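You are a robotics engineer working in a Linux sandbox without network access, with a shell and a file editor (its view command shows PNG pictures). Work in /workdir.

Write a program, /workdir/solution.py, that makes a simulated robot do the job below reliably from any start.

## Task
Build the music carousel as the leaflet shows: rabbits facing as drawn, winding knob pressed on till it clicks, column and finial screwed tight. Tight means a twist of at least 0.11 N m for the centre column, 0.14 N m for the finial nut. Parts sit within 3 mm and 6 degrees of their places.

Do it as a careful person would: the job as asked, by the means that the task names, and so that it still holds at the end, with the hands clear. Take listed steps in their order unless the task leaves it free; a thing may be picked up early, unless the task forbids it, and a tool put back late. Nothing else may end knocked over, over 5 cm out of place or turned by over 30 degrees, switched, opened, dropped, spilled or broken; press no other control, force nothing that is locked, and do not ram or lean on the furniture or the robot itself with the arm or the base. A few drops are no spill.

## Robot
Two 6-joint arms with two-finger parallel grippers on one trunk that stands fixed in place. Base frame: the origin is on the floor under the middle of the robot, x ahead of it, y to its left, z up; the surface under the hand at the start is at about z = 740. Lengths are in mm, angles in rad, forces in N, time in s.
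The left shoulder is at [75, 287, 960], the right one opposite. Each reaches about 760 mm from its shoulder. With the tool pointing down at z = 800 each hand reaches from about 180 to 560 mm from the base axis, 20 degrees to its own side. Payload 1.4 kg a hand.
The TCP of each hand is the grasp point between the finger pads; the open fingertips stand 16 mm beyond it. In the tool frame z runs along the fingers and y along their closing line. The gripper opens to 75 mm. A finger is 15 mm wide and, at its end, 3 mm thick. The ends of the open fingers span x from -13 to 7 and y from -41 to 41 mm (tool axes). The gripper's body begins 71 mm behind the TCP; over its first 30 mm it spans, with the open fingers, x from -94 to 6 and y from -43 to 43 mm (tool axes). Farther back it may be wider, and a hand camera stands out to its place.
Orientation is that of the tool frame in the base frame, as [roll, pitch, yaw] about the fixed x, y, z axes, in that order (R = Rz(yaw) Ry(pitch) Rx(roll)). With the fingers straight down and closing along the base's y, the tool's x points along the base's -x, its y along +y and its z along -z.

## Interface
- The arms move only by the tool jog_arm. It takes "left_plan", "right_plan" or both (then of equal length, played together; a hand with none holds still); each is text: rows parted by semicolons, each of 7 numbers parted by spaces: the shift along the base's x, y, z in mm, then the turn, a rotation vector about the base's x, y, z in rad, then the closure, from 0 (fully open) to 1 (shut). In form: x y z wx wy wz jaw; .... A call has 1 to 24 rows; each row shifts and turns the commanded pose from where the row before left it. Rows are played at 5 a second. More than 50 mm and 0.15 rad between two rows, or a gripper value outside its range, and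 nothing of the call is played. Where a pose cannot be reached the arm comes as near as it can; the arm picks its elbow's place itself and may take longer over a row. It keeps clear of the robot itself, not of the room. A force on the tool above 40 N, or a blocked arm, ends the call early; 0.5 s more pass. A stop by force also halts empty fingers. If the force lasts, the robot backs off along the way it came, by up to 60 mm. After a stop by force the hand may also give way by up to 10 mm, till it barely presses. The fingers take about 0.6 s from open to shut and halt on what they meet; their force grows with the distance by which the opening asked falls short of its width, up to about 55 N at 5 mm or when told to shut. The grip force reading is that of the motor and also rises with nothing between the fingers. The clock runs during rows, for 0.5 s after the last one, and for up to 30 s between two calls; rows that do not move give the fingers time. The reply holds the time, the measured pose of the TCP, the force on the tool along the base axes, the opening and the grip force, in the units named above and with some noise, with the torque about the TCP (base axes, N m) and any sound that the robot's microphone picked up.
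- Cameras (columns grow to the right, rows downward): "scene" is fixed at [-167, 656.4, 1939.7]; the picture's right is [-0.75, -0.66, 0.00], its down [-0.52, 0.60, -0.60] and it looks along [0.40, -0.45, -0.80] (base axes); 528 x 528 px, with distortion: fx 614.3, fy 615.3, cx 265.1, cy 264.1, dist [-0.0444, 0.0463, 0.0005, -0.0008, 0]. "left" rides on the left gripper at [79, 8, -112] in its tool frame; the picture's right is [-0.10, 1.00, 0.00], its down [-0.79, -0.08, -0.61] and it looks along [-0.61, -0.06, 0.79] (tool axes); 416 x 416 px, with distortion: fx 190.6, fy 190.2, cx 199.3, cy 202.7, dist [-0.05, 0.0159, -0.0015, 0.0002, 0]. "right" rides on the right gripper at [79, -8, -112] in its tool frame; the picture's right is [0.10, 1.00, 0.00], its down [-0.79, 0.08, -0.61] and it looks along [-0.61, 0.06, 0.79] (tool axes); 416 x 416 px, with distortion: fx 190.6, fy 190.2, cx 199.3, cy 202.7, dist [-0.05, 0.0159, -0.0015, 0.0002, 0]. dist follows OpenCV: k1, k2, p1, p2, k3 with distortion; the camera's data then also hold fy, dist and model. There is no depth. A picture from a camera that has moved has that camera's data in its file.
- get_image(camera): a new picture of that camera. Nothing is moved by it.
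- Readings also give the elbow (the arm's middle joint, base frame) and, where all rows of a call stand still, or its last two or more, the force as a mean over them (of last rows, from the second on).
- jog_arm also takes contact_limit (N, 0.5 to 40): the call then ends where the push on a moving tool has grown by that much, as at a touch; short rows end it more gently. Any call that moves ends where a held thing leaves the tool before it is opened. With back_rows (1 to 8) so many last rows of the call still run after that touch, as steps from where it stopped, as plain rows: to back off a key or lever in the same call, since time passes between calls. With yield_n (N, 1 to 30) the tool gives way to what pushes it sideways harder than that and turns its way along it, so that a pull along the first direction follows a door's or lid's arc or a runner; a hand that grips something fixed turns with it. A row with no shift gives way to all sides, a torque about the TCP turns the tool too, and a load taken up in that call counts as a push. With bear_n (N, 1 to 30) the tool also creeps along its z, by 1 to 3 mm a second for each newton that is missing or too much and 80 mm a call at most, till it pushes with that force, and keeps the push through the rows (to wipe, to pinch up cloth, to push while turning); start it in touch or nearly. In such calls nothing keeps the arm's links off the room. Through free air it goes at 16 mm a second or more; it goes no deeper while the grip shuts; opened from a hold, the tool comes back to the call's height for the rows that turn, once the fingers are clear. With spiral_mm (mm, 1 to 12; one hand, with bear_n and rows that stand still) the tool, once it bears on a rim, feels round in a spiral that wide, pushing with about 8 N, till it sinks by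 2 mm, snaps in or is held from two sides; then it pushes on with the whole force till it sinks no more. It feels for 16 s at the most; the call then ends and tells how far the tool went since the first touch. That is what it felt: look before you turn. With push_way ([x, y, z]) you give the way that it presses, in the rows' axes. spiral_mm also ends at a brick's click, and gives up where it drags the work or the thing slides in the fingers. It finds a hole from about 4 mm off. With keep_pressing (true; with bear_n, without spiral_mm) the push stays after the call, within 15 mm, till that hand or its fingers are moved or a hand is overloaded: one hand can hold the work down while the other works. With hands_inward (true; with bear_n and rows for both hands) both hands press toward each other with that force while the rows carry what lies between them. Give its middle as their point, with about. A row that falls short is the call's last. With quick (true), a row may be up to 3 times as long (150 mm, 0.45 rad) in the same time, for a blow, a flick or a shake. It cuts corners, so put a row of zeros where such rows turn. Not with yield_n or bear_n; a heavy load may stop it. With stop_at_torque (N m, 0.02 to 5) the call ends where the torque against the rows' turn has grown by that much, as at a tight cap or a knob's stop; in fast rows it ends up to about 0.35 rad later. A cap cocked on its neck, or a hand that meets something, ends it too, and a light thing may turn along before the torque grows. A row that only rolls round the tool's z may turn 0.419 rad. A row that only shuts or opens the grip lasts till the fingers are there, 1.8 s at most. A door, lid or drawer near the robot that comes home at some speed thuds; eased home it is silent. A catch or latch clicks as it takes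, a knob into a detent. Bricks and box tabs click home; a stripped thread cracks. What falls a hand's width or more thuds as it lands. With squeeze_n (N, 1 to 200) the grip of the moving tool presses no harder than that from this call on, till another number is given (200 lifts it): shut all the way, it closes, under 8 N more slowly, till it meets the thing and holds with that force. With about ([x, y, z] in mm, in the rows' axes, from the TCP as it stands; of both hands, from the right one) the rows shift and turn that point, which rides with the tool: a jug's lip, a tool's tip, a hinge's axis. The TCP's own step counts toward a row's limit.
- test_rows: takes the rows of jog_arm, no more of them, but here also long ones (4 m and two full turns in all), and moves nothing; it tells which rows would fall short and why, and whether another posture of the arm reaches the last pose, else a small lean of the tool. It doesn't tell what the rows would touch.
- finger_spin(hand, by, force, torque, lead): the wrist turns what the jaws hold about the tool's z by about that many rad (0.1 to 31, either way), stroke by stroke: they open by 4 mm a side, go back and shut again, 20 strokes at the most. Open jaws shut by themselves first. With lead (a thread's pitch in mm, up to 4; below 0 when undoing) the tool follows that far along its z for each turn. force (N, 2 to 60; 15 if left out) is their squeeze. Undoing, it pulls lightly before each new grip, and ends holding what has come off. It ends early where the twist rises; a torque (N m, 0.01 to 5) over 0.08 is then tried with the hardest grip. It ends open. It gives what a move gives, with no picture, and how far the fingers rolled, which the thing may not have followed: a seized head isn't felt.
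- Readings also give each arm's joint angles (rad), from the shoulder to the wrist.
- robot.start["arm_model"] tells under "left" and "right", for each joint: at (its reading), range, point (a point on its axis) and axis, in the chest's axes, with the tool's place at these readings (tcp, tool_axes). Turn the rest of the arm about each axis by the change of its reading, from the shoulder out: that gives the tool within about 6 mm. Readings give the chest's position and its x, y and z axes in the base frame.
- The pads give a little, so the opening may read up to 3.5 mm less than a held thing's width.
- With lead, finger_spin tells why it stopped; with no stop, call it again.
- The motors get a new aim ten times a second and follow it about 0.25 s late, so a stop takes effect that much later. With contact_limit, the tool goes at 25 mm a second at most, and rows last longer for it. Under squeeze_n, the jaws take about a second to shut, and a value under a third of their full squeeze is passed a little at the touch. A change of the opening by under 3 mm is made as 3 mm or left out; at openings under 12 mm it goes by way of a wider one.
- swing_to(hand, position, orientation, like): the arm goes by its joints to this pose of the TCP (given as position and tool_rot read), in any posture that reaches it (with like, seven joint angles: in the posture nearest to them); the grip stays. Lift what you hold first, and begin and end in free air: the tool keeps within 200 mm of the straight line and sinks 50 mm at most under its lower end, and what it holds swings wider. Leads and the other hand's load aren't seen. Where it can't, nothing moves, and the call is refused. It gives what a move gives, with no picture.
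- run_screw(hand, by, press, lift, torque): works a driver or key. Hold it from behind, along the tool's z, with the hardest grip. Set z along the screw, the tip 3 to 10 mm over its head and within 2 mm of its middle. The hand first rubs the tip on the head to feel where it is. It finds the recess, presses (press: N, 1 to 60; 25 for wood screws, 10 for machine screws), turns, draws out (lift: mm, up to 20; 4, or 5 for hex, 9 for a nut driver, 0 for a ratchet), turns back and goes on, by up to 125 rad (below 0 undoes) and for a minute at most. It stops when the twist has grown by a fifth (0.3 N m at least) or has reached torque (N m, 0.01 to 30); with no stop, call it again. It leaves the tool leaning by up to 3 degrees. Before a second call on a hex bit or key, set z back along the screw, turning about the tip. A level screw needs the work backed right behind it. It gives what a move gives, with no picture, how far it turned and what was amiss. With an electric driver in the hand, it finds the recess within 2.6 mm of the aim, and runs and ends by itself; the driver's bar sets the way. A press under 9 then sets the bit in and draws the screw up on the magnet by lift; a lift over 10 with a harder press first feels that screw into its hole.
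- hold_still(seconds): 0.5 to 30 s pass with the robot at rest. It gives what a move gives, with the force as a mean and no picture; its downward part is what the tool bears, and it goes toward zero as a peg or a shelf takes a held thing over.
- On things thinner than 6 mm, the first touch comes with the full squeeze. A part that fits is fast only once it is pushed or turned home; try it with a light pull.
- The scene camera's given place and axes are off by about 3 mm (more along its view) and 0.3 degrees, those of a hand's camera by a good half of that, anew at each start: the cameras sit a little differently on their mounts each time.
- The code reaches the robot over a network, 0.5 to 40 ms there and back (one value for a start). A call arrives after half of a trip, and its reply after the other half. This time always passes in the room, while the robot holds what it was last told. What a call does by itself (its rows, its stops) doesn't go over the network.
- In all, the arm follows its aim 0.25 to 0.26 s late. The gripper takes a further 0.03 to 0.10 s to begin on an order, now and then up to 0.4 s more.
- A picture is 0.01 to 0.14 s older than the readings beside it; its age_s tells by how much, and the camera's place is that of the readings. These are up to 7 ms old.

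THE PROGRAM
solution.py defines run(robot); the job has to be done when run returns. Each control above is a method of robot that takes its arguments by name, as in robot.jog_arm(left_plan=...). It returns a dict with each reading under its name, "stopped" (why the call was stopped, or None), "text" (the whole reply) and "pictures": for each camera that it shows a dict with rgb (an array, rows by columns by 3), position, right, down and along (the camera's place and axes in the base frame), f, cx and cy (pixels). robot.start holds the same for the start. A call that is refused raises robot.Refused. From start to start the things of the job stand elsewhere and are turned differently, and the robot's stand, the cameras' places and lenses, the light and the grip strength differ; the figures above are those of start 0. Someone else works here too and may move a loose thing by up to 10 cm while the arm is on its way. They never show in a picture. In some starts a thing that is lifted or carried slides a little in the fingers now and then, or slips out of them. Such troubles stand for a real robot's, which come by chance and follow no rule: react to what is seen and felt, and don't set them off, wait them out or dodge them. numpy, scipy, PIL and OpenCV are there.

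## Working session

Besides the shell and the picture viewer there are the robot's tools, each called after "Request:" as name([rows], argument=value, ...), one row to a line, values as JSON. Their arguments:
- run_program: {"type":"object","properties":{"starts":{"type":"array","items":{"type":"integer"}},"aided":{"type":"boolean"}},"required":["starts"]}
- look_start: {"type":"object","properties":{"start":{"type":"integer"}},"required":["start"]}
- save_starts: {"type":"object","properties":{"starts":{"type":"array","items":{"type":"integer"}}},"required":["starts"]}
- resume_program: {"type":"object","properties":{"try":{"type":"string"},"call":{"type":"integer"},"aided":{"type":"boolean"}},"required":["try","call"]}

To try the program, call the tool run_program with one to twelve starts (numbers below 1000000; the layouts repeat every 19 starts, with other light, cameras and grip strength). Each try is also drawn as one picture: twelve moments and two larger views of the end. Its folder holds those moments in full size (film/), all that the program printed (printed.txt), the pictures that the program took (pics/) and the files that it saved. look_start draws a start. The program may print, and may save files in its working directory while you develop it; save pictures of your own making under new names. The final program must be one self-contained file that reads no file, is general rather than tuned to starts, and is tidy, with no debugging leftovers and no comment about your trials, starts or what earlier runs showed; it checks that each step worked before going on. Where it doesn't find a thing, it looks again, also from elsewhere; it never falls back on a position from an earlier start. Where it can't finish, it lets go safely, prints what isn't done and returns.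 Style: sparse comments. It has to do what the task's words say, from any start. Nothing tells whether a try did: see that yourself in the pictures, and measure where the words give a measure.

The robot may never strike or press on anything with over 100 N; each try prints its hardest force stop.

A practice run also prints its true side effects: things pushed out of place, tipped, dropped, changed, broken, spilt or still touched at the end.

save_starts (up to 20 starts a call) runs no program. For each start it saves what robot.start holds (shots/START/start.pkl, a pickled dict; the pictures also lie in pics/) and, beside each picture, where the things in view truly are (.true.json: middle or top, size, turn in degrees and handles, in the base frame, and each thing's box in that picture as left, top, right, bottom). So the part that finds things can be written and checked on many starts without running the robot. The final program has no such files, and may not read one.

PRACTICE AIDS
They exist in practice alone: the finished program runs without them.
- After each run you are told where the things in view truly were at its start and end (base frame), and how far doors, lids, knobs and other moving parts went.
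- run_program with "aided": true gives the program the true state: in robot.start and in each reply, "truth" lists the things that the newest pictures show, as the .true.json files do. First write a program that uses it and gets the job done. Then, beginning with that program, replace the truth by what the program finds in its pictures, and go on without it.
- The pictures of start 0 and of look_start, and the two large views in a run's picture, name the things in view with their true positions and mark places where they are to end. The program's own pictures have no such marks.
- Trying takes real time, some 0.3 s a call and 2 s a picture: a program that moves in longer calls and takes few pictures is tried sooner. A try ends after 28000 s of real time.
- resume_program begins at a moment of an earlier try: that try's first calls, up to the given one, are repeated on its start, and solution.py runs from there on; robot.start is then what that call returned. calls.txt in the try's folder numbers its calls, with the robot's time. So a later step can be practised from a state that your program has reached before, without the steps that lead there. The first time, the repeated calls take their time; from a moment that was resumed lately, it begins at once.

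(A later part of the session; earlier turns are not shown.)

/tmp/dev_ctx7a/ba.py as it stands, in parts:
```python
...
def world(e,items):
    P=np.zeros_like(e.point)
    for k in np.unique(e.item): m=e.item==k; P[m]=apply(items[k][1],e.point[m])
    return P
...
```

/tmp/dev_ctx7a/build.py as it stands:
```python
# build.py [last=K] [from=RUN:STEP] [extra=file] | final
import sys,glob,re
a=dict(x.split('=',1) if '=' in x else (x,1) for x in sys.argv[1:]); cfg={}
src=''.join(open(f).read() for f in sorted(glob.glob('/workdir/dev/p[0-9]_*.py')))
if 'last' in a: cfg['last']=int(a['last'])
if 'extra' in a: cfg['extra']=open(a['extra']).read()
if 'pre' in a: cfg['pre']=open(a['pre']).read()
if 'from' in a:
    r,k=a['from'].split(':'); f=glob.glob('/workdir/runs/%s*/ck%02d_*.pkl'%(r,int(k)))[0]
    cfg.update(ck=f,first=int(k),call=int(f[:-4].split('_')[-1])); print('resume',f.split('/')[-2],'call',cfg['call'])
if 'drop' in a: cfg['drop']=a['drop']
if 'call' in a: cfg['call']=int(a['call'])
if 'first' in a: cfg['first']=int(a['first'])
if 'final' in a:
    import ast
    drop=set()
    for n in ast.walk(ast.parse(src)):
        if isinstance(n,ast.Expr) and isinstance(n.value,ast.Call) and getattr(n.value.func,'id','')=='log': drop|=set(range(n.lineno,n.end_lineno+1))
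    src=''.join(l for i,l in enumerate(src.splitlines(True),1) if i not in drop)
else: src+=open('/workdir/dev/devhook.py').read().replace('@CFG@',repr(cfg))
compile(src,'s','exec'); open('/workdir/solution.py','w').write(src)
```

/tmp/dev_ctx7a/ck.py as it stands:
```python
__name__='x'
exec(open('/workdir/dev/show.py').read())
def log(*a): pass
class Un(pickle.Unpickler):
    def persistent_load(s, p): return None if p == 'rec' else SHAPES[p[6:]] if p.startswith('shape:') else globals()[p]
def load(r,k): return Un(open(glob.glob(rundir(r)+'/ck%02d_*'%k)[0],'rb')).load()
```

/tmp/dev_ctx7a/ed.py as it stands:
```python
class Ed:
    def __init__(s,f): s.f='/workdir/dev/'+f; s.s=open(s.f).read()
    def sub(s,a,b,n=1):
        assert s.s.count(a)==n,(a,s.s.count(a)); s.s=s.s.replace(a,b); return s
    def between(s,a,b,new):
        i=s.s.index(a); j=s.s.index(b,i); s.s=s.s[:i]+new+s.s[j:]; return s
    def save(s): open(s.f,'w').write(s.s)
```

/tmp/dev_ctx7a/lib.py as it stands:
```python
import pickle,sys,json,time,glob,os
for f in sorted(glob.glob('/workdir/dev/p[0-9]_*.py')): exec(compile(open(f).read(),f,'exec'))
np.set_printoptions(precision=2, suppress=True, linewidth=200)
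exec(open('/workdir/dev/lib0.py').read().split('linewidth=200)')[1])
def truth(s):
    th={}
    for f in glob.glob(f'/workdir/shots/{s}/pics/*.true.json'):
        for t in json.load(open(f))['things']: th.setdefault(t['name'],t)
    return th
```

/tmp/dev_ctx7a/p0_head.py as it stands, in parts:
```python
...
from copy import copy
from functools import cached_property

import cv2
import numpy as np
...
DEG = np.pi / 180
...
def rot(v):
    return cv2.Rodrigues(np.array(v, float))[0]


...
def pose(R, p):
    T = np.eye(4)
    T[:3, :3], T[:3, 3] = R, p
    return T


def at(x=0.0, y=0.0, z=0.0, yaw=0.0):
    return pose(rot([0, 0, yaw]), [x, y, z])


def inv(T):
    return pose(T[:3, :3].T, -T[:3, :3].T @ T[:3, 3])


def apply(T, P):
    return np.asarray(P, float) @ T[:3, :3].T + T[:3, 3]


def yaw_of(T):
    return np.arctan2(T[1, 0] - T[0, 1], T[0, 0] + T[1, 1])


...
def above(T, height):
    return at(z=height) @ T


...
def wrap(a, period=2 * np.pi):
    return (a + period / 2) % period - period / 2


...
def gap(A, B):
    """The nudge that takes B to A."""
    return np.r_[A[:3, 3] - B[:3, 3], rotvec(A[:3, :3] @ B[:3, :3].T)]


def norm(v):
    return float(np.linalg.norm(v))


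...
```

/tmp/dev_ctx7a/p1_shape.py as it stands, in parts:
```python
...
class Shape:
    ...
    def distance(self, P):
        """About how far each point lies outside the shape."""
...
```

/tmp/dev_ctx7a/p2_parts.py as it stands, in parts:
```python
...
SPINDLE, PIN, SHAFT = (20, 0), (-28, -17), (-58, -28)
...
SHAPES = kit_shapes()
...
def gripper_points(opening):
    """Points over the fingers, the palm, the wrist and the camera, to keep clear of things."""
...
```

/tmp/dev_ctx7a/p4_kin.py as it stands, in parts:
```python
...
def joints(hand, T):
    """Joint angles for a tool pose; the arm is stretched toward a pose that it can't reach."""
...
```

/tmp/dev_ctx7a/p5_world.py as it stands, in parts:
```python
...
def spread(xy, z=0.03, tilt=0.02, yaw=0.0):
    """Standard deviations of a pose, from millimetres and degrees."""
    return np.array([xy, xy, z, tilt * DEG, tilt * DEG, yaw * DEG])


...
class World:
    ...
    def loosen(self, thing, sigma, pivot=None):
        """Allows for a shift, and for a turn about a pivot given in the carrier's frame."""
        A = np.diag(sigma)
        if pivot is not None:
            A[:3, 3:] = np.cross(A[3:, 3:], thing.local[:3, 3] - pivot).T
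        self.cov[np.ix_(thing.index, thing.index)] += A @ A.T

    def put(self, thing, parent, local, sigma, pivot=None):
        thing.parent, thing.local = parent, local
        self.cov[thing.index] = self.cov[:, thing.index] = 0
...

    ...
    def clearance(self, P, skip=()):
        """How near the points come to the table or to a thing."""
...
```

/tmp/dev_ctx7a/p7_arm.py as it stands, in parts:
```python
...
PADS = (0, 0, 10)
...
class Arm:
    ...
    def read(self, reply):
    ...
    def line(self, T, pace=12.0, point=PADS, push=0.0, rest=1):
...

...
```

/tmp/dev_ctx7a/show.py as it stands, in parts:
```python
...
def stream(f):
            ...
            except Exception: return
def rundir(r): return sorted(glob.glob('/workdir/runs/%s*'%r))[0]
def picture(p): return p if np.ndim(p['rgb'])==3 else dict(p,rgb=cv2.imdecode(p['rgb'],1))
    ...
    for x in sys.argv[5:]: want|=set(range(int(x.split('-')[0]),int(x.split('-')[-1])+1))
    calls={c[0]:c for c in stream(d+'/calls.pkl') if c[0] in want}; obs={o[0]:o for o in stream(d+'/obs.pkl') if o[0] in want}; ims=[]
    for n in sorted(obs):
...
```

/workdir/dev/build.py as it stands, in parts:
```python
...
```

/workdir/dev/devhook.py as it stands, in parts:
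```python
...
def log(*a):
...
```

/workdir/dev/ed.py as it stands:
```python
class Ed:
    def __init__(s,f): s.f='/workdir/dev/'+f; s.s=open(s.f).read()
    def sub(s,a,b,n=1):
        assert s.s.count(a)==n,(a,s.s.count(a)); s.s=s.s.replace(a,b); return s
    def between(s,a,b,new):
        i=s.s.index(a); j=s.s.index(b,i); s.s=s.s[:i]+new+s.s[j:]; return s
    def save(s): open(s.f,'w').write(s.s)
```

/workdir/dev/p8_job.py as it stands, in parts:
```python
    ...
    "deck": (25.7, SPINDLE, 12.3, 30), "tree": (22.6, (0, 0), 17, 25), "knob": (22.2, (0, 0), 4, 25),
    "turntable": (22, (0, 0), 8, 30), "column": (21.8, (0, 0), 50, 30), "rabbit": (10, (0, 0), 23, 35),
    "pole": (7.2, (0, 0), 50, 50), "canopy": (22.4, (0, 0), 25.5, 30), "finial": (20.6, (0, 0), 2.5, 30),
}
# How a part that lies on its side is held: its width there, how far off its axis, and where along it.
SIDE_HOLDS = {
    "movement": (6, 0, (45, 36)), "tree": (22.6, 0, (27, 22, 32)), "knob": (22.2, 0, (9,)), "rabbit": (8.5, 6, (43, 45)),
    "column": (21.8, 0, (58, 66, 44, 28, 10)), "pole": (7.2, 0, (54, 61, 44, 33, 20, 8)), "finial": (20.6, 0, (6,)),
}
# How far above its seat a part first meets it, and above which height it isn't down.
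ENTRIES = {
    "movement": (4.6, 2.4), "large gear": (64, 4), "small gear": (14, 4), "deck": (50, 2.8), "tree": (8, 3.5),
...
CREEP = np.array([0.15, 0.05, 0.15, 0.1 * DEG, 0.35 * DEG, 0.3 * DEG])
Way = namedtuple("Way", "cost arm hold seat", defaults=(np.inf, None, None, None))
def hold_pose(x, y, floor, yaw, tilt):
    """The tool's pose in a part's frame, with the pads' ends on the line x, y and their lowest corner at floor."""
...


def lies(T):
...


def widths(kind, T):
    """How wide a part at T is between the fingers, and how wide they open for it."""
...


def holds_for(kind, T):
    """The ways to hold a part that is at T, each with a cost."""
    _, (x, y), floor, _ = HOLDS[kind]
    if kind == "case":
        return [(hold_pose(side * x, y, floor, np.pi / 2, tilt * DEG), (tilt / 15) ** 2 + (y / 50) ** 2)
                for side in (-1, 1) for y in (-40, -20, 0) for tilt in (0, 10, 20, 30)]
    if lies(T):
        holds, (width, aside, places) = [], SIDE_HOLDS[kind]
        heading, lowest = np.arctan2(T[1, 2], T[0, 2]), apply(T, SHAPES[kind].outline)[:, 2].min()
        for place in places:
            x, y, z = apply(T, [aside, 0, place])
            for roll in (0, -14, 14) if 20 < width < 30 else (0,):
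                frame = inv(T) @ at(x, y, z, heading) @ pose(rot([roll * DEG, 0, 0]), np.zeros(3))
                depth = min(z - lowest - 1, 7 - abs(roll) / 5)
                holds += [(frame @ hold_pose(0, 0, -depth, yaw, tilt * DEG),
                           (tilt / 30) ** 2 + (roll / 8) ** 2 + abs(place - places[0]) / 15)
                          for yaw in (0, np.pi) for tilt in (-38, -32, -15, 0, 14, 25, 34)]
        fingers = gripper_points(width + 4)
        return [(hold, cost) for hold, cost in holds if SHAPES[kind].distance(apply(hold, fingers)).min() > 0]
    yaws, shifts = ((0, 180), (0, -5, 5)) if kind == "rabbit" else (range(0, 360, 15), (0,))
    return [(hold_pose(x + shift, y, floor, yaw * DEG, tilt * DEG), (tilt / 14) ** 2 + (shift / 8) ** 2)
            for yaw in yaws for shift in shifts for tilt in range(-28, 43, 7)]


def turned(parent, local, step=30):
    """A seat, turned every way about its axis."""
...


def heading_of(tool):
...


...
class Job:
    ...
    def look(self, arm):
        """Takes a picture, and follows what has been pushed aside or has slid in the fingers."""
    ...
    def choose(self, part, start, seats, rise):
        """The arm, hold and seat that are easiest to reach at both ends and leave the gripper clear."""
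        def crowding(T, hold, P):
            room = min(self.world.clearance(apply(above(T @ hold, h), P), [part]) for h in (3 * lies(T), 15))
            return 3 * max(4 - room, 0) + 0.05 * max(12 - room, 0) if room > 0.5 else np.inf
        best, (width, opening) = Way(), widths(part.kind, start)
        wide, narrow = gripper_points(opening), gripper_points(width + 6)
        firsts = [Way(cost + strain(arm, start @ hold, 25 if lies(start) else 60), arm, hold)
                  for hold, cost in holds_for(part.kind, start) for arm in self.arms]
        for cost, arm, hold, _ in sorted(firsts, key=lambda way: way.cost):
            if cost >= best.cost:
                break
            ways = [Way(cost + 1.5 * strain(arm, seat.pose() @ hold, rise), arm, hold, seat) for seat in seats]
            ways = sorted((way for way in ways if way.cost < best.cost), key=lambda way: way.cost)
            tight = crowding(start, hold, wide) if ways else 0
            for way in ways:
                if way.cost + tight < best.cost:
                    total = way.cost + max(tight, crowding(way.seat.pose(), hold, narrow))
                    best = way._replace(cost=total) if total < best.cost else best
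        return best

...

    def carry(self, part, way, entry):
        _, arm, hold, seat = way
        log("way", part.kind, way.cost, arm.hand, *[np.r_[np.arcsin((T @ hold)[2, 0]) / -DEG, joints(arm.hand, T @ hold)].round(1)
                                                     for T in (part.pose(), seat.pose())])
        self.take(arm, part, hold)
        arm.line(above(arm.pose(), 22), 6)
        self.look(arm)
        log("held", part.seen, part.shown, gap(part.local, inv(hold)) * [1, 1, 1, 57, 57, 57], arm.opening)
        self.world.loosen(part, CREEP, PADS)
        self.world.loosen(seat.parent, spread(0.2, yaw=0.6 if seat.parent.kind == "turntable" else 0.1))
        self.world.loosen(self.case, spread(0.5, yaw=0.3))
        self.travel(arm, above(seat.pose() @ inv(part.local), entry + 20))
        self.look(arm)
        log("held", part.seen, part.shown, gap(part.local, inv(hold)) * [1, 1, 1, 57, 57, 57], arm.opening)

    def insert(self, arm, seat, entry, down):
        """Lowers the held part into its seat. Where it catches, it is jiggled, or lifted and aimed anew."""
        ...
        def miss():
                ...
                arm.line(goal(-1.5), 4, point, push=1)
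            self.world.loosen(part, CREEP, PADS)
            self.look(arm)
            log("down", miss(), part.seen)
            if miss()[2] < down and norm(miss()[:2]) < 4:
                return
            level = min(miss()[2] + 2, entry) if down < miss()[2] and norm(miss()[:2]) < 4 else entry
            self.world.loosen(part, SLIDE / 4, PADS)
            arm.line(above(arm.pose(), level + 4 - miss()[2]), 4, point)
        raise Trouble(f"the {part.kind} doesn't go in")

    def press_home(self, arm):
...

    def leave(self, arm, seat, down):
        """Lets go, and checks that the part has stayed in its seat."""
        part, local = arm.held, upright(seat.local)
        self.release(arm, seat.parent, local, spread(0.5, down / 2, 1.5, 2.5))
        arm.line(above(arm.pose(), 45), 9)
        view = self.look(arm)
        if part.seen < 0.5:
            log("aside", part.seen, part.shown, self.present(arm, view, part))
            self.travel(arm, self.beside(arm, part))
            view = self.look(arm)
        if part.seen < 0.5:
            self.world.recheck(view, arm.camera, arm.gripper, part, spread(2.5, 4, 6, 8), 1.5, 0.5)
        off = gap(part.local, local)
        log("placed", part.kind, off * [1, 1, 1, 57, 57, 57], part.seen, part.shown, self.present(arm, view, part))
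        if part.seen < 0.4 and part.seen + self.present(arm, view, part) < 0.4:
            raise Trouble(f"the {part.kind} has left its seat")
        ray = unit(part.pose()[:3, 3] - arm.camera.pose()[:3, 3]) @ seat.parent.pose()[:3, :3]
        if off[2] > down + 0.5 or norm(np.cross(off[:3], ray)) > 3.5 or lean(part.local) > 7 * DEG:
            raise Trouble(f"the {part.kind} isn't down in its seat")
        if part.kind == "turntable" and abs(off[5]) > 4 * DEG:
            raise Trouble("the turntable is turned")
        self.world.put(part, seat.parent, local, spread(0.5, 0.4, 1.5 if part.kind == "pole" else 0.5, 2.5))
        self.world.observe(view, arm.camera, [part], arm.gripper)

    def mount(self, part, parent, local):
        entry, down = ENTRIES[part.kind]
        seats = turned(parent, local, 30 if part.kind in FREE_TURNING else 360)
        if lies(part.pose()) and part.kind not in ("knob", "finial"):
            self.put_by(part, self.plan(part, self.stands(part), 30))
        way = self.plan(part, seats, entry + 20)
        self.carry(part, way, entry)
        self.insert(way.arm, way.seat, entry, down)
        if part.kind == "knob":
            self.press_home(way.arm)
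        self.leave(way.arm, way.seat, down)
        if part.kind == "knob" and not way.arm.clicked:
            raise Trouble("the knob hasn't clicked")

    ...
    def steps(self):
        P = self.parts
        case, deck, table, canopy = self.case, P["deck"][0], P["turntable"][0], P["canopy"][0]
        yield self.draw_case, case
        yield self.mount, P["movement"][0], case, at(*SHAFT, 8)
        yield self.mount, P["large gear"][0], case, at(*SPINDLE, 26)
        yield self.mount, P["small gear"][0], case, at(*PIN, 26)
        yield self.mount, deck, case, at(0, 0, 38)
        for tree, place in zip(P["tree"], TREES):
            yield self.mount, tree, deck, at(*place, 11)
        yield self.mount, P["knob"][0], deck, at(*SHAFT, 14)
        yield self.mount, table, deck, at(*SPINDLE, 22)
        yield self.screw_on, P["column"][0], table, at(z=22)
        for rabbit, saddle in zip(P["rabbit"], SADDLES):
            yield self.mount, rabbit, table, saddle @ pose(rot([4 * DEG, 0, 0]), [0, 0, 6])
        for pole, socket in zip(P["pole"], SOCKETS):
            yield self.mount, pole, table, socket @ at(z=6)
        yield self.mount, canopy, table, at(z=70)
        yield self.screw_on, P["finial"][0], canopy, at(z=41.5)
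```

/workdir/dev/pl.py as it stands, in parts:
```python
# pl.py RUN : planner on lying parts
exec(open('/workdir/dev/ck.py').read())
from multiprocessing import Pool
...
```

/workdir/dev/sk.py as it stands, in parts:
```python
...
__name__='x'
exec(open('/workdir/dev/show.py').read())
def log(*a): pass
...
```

View /workdir/v/a.png

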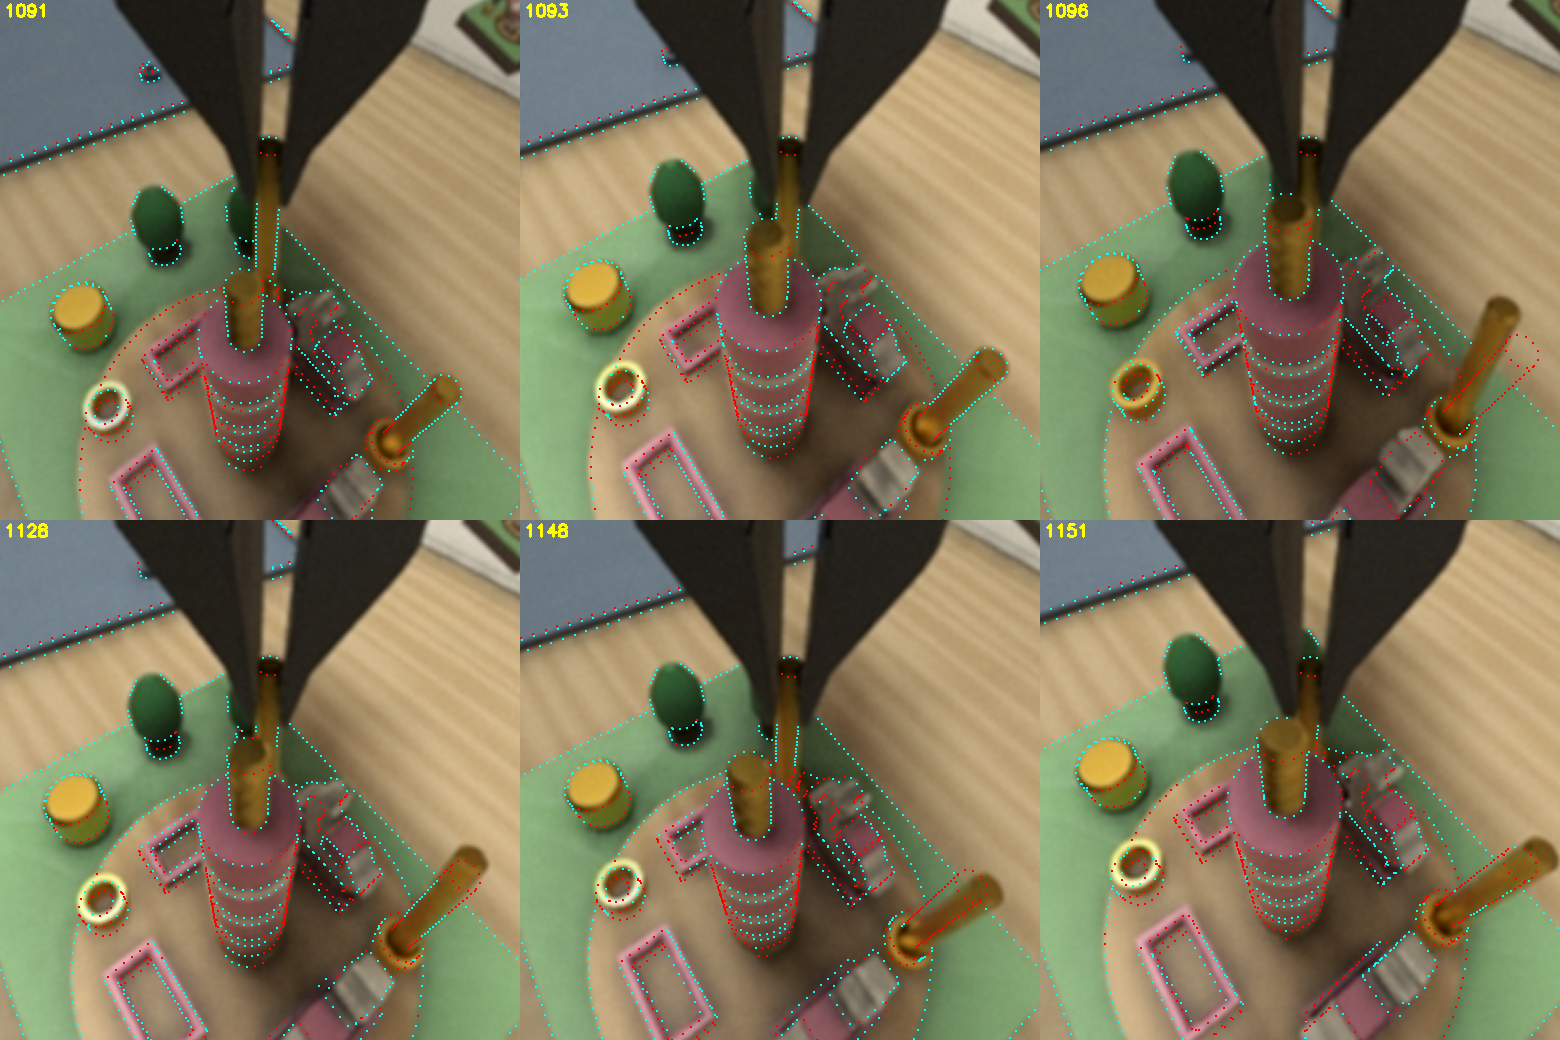

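```bash
cd /workdir && cat > dev/tt.py <<'EOF'
# tt.py RUN... : turntable yaw (against the deck) and tilt by step, true / estimated
__name__='x'
exec(open('/workdir/dev/show.py').read())
import re
for d in [d for r in sys.argv[1:] for d in sorted(glob.glob('/workdir/runs/%s*'%r))]:
    steps=[(int(m[1]),int(m[2])) for m in re.finditer(r'\[(\d+) \d+s\] ==== step (\d+)',open(d+'/log.txt').read())]
    obs={o[0]:o[4]['things'] for o in stream(d+'/obs.pkl')}; out={}
    for c in stream(d+'/calls.pkl'):
        if c[0] in obs and c[3].get('truth'):
            tr=c[3]['truth']; tr=tr['things'] if isinstance(tr,dict) else tr
            T={t['name']:t for t in tr}; a,b=T.get('carousel turntable'),T.get('carousel deck')
            if a and b and a['centre'][2]<812 and norm(np.subtract(a['centre'],b['centre'])[:2])<30:
                E={k:U for k,U,_,_ in obs[c[0]]}
                k=[s for n,s in steps if n<=c[0]-1][-1]
                out[k]='%d:%+d/%+d,%d'%(k,a['yaw']-b['yaw'],round(wrap(yaw_of(E['turntable'])-yaw_of(E['deck']))/DEG),a.get('tilt') or 0)
    print(d.split('/')[-1],*out.values())
EOF
python dev/tt.py 025 024
```

```text
025_start10 8:+0/+0,0 9:+0/+0,0 10:+0/+0,0 11:+1/+0,0 12:+1/+1,0 13:+1/+1,0 14:+0/+0,0 15:-3/-1,0 16:-3/-3,0 17:-2/-3,0 18:-2/-3,0 19:-2/-3,0 20:-2/-3,0 21:-2/-3,0
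025_start13 8:+0/+0,0 9:-1/+0,0 10:-1/+0,0 11:-1/-1,0 12:+0/-1,0 13:+0/+0,0 14:+2/+1,0 15:+0/+2,0 16:+0/+0,0 17:+1/+1,0 18:+2/+2,0 19:+2/+2,0 20:+2/+2,0 21:+3/+2,0
025_start15 8:+1/+0,0 9:+1/+0,0 10:+0/+0,0 11:+1/+0,0 12:+0/+1,0 13:-1/+0,0 14:-1/-1,0
025_start2
025_start20 8:+0/+0,0 9:+0/+0,0 10:+0/+0,0 11:+0/+0,0 12:+1/+0,0 13:+1/+0,0 14:+0/+0,0 15:-1/+0,0 16:-1/-2,0 17:-1/-2,0 18:-3/-3,0 19:-3/-3,0 20:-3/-3,0 21:-3/-3,0
025_start4
025_start6 8:+0/+0,0 9:+0/+0,0 10:+0/+0,0 11:-1/+0,0 12:+0/-1,0 13:+0/-1,0 14:-2/-1,0 15:-3/-2,0 16:-4/-3,0 17:-2/-4,0 18:-2/-3,0 19:-2/-3,0 20:-2/-3,0 21:-2/-3,0
025_start9 8:+0/+0,0 9:+0/+0,0 10:-1/+0,0 11:+0/+0,0 12:+0/+0,0 13:+0/+0,0 14:-1/+0,0 15:-1/-1,0 16:-1/-1,0 17:+1/-1,0 18:+0/+0,0 19:+0/+0,0 20:+0/+0,0 21:+0/+0,0
024_start1 8:+0/-1,0 9:+0/-1,0 10:+0/-1,0 11:+1/-1,0 12:+0/+0,0 13:+2/+0,0 14:-1/+0,0 15:-2/-2,0 16:-3/-3,0 17:+0/-4,0 18:+1/-2,0 19:+1/-1,0 20:+1/-1,0 21:+1/-1,0
024_start12 8:+1/+1,0 9:+1/+1,0 10:+1/+1,0 11:+0/+0,0 12:+2/+0,0 13:+3/+2,0 14:+3/+2,0 15:+1/+2,0 16:+2/+1,0 17:+3/+1,0 18:+2/+2,0 19:+2/+1,0 20:+2/+2,0
024_start2 8:+0/+0,0 9:+0/+0,0 10:+0/+0,0 11:+0/+0,0
024_start3 8:+14/+14,0 9:+14/+14,0 10:+14/+14,0 11:+17/+15,0 12:+14/+15,0 13:+13/+13,0 14:+11/+12,0 15:+8/+11,0 16:+8/+8,0 17:+9/+8,0 18:+9/+8,0 19:+9/+8,0 20:+8/+8,0 21:+8/+8,0
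024_start4 8:-1/-1,0 9:-1/-1,0 10:-1/-1,0 11:+67/-1,0
024_start5 8:+0/+0,0 9:+0/+0,0 10:+0/+0,0 11:+0/+0,0 12:+1/+1,0 13:+1/+1,0 14:+1/+1,0 15:-2/-1,0 16:-2/-2,0 17:+0/-2,0 18:+0/-1,0 19:+0/+0,0 20:+0/+0,0
024_start7 8:+0/+0,0 9:+0/+0,0 10:+0/+0,0 11:+1/+0,0 12:+2/+1,0 13:+2/+1,0 14:+2/+1,0 15:+0/+1,0 16:-1/-1,0 17:+2/-1,0 18:+2/+0,0
024_start8 8:+0/+0,0 9:+1/+0,0 10:+1/+1,0 11:+0/+0,0 12:+3/+0,0 13:+3/+2,0 14:+3/+2,0 15:+2/+2,0 16:+3/+1,0 17:+3/+1,0 18:+0/+1,0 19:+0/+0,0 20:+0/+0,0
```

```bash
cd /workdir
cat > /tmp/e2.py <<'EOF'
import sys; sys.path.insert(0,'/workdir/dev')
from ed import Ed
e=Ed('p8_job.py')
e.between('# How a part that lies on its side is held','# How far above its seat','''# How a part that lies on its side is held: its width there, how far off its axis, and where along it.
SIDE_HOLDS = {
    "movement": (6, 0, (45, 36)), "tree": (22.6, 0, (27, 22, 32)), "knob": (22.2, 0, (9,)),
    "rabbit": (8.5, 6, (40, 42, 44, 45)), "column": (21.8, 0, (58, 66, 44, 28, 10)),
    "pole": (7.2, 0, (54, 61, 44, 33, 20, 8)), "finial": (20.6, 0, (6,)),
}
''')
e.between('    if lies(T):\n        holds, (width','    yaws, shifts =','''    if lies(T):
        return list(side_holds(kind, T))
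''')
e.sub('def holds_for(kind, T):','''def side_holds(kind, T):
    width, aside, places = SIDE_HOLDS[kind]
    heading, lowest = np.arctan2(T[1, 2], T[0, 2]), apply(T, SHAPES[kind].outline)[:, 2].min()
    for place, roll, yaw, tilt in product(places, (0, -14, 14) if width > 20 else (0,), (0, np.pi),
                                          (-38, -32, -15, 0, 14, 25, 34)):
        x, y, z = apply(T, [aside, 0, place])
        hold = (inv(T) @ at(x, y, z, heading) @ pose(rot([roll * DEG, 0, 0]), np.zeros(3))
                @ hold_pose(0, 0, -min(z - lowest - 1, 7 - abs(roll) / 5), yaw, tilt * DEG))
        P = apply(hold, gripper_points(width + 4))
        covered = kind != "rabbit" or ((np.abs(P[:, 1]) < 3) & (P[:, 2] < 38)).any()
        if covered and SHAPES[kind].distance(P).min() > 0:
            yield hold, (tilt / 30) ** 2 + (roll / 8) ** 2 + abs(place - places[0]) / 15


def holds_for(kind, T):''')
# visibility of the socket
e.sub('''        best, (width, opening) = Way(), widths(part.kind, start)
''','''
        def hidden(arm, hold, seat):
            sight = np.linspace(seat.pose()[:3, 3], (seat.pose() @ hold @ arm.mount)[:3, 3], 25) + [0, 0, 12]
            return part.kind == "pole" and self.world.clearance(sight, [part, seat.parent]) < 6
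        best, (width, opening) = Way(), widths(part.kind, start)
''')
e.sub('total = way.cost + max(tight, crowding(way.seat.pose(), hold, narrow))','total = way.cost + max(tight, crowding(way.seat.pose(), hold, narrow)) + 2 * hidden(*way[1:])')
# the turntable turns and rocks
e.sub('''        self.world.loosen(seat.parent, spread(0.2, yaw=0.6 if seat.parent.kind == "turntable" else 0.1))
''','''        self.unsettle(seat.parent)
''')
e.sub('''    def carry(self, part, way, entry):''','''    def unsettle(self, base):
        """Allows for the play of what takes a part. The turntable turns and rocks at a touch."""
        self.world.loosen(base, spread(0.2, 0.1, 1, 1.8) if base.kind == "turntable" else spread(0.12, yaw=0.07))

    def carry(self, part, way, entry):''')
e.sub('''            self.world.loosen(part, CREEP, PADS)
            self.look(arm)
            log("down", miss(), part.seen)
''','''            self.world.loosen(part, CREEP, PADS)
            self.unsettle(seat.parent)
            self.look(arm)
            log("down", miss(), part.seen, gap(seat.parent.local, at())[3:] / DEG, seat.parent.seen)
''')
e.sub('''            arm.line(above(arm.pose(), level + 4 - miss()[2]), 4, point)
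''','''            self.unsettle(seat.parent)
            arm.line(above(arm.pose(), level + 4 - miss()[2]), 4, point)
''')
e.sub('''        arm.line(above(arm.pose(), 45), 9)
        view = self.look(arm)
        if part.seen < 0.5:
            log("aside"''','''        arm.line(above(arm.pose(), 45), 9)
        self.unsettle(seat.parent)
        view = self.look(arm)
        if part.seen < 0.5:
            log("aside"''')
e.sub('''    def leave(self, arm, seat, down):''','''    def straighten(self, arm, table):
        """Turns the turntable back square with the case, by the pole that is held in it."""
        turn = yaw_of(table.local)
        if abs(turn) > 2.5 * DEG:
            pivot, arm.touching = at(*table.pose()[:3, 3]), True
            arm.line(pivot @ at(yaw=-turn) @ inv(pivot) @ arm.pose(), 1.5)
            self.world.put(table, table.parent, at(*table.local[:3, 3], turn / 3), spread(0.3, 0.3, 1, 2.5))
            self.look(arm)
            log("straightened", turn / DEG, yaw_of(table.local) / DEG)

    def leave(self, arm, seat, down):''')
e.sub('''            self.press_home(way.arm)
''','''            self.press_home(way.arm)
        if part.kind == "pole":
            self.straighten(way.arm, parent)
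''')
e.sub('P["column"][0], table, at(z=22)','P["column"][0], deck, at(*SPINDLE, 44)')
e.sub('yield self.mount, canopy, table, at(z=70)','yield self.mount, canopy, deck, at(*SPINDLE, 92)')
e.save()
Ed('p0_head.py').sub('from functools import cached_property\n','from functools import cached_property\nfrom itertools import product\n').save()
EOF
python /tmp/e2.py && python dev/build.py && cat > /tmp/t1.py <<'EOF'
exec(open('/workdir/dev/ck.py').read())
T=pose(rot([np.pi/2,0,0]),[400,0,750])
print([(round(apply(h,PADS)[2]),round(np.arcsin((T@h)[2,0])/-DEG),round(heading_of(T@h)/DEG)) for h,c in holds_for('rabbit',T)])
job=load('025_start10',15)
for step,part,parent,local in list(job.steps())[14:18]:
    t=time.time(); w=job.choose(part,part.pose(),turned(parent,local,30),30)
    print(round(w.cost,2),w.arm.hand,joints(w.arm.hand,part.pose()@w.hold).round(1),joints(w.arm.hand,w.seat.pose()@w.hold).round(1),round(time.time()-t,1))
    job.world.put(part,parent,local,np.zeros(6))
EOF
python /tmp/t1.py; python dev/pl.py 025_start10 6 rabbit
```

```text
[(41, 14, 90), (41, 25, 90), (41, 34, 90), (43, 14, 90), (43, 25, 90), (43, 34, 90), (43, -15, -90), (42, 0, -90), (43, 14, -90), (43, 25, -90), (44, -38, -90), (44, -32, -90), (44, -15, -90), (44, 0, -90), (44, 14, -90), (44, 25, -90), (44, 34, -90)]
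0.28 right [0.3 0.5 1.8 0.7 0.  0.1] [ 0.6  0.7  1.3  1.  -0.  -0.1] 0.1
0.78 right [0.2 0.5 1.9 0.6 0.  0.2] [0.7 0.8 1.1 1.1 0.  0.3] 0.2
0.26 right [-0.   0.5  1.9  0.6  0.   0. ] [ 0.8  0.6  1.5  1.  -0.  -0.1] 0.1
0.31 right [-0.1  0.6  1.7  0.8 -0.  -0.1] [ 0.6  0.5  1.6  1.  -0.   0.7] 0.2
rabbit [ 421. -213.] 172 ['there is no way to carry the rabbit'] 5s
rabbit [ 501. -286.] -169 ['there is no way to carry the rabbit'] 5s
rabbit [ 506. -202.] -54 [(5.1, 'r', 0, 0, 'L'), (3.0, 'r', -32, 58, 'U'), (3.2, 'r', -14, -14, 'U')] 5s
rabbit [ 582. -183.] -33 [(12.8, 'r', 25, 25, 'L'), (4.3, 'r', -32, 58, 'U'), (3.2, 'r', -14, -14, 'U')] 4s
rabbit [ 435. -214.] 154 [(9.3, 'l', 34, -56, 'U'), (7.1, 'l', 0, 0, 'U'), (5.5, 'l', 28, 28, 'U')] 1s
rabbit [ 523. -181.] 106 [(9.9, 'r', -32, 58, 'U'), (7.5, 'r', 28, 28, 'U')] 1s
```

```bash
cd /workdir && cat > /tmp/e3.py <<'EOF'
import sys; sys.path.insert(0,'/workdir/dev')
from ed import Ed
e=Ed('p8_job.py')
e.sub('''        self.world.loosen(base, spread(0.2, 0.1, 1, 1.8) if base.kind == "turntable" else spread(0.12, yaw=0.07))
''','''        if base:
            self.world.loosen(base, spread(0.2, 0.1, 1, 1.8) if base.kind == "turntable" else spread(0.12, yaw=0.07))
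''')
e.sub('''log("down", miss(), part.seen, gap(seat.parent.local, at())[3:] / DEG, seat.parent.seen)''','''log("down", miss(), part.seen, seat.parent and (gap(seat.parent.local, at())[3:] / DEG, round(float(seat.parent.seen), 2)))''')
e.save()
EOF
python /tmp/e3.py && python dev/build.py && python -m pyflakes solution.py 2>/dev/null | head
```

```text
(no output)
```

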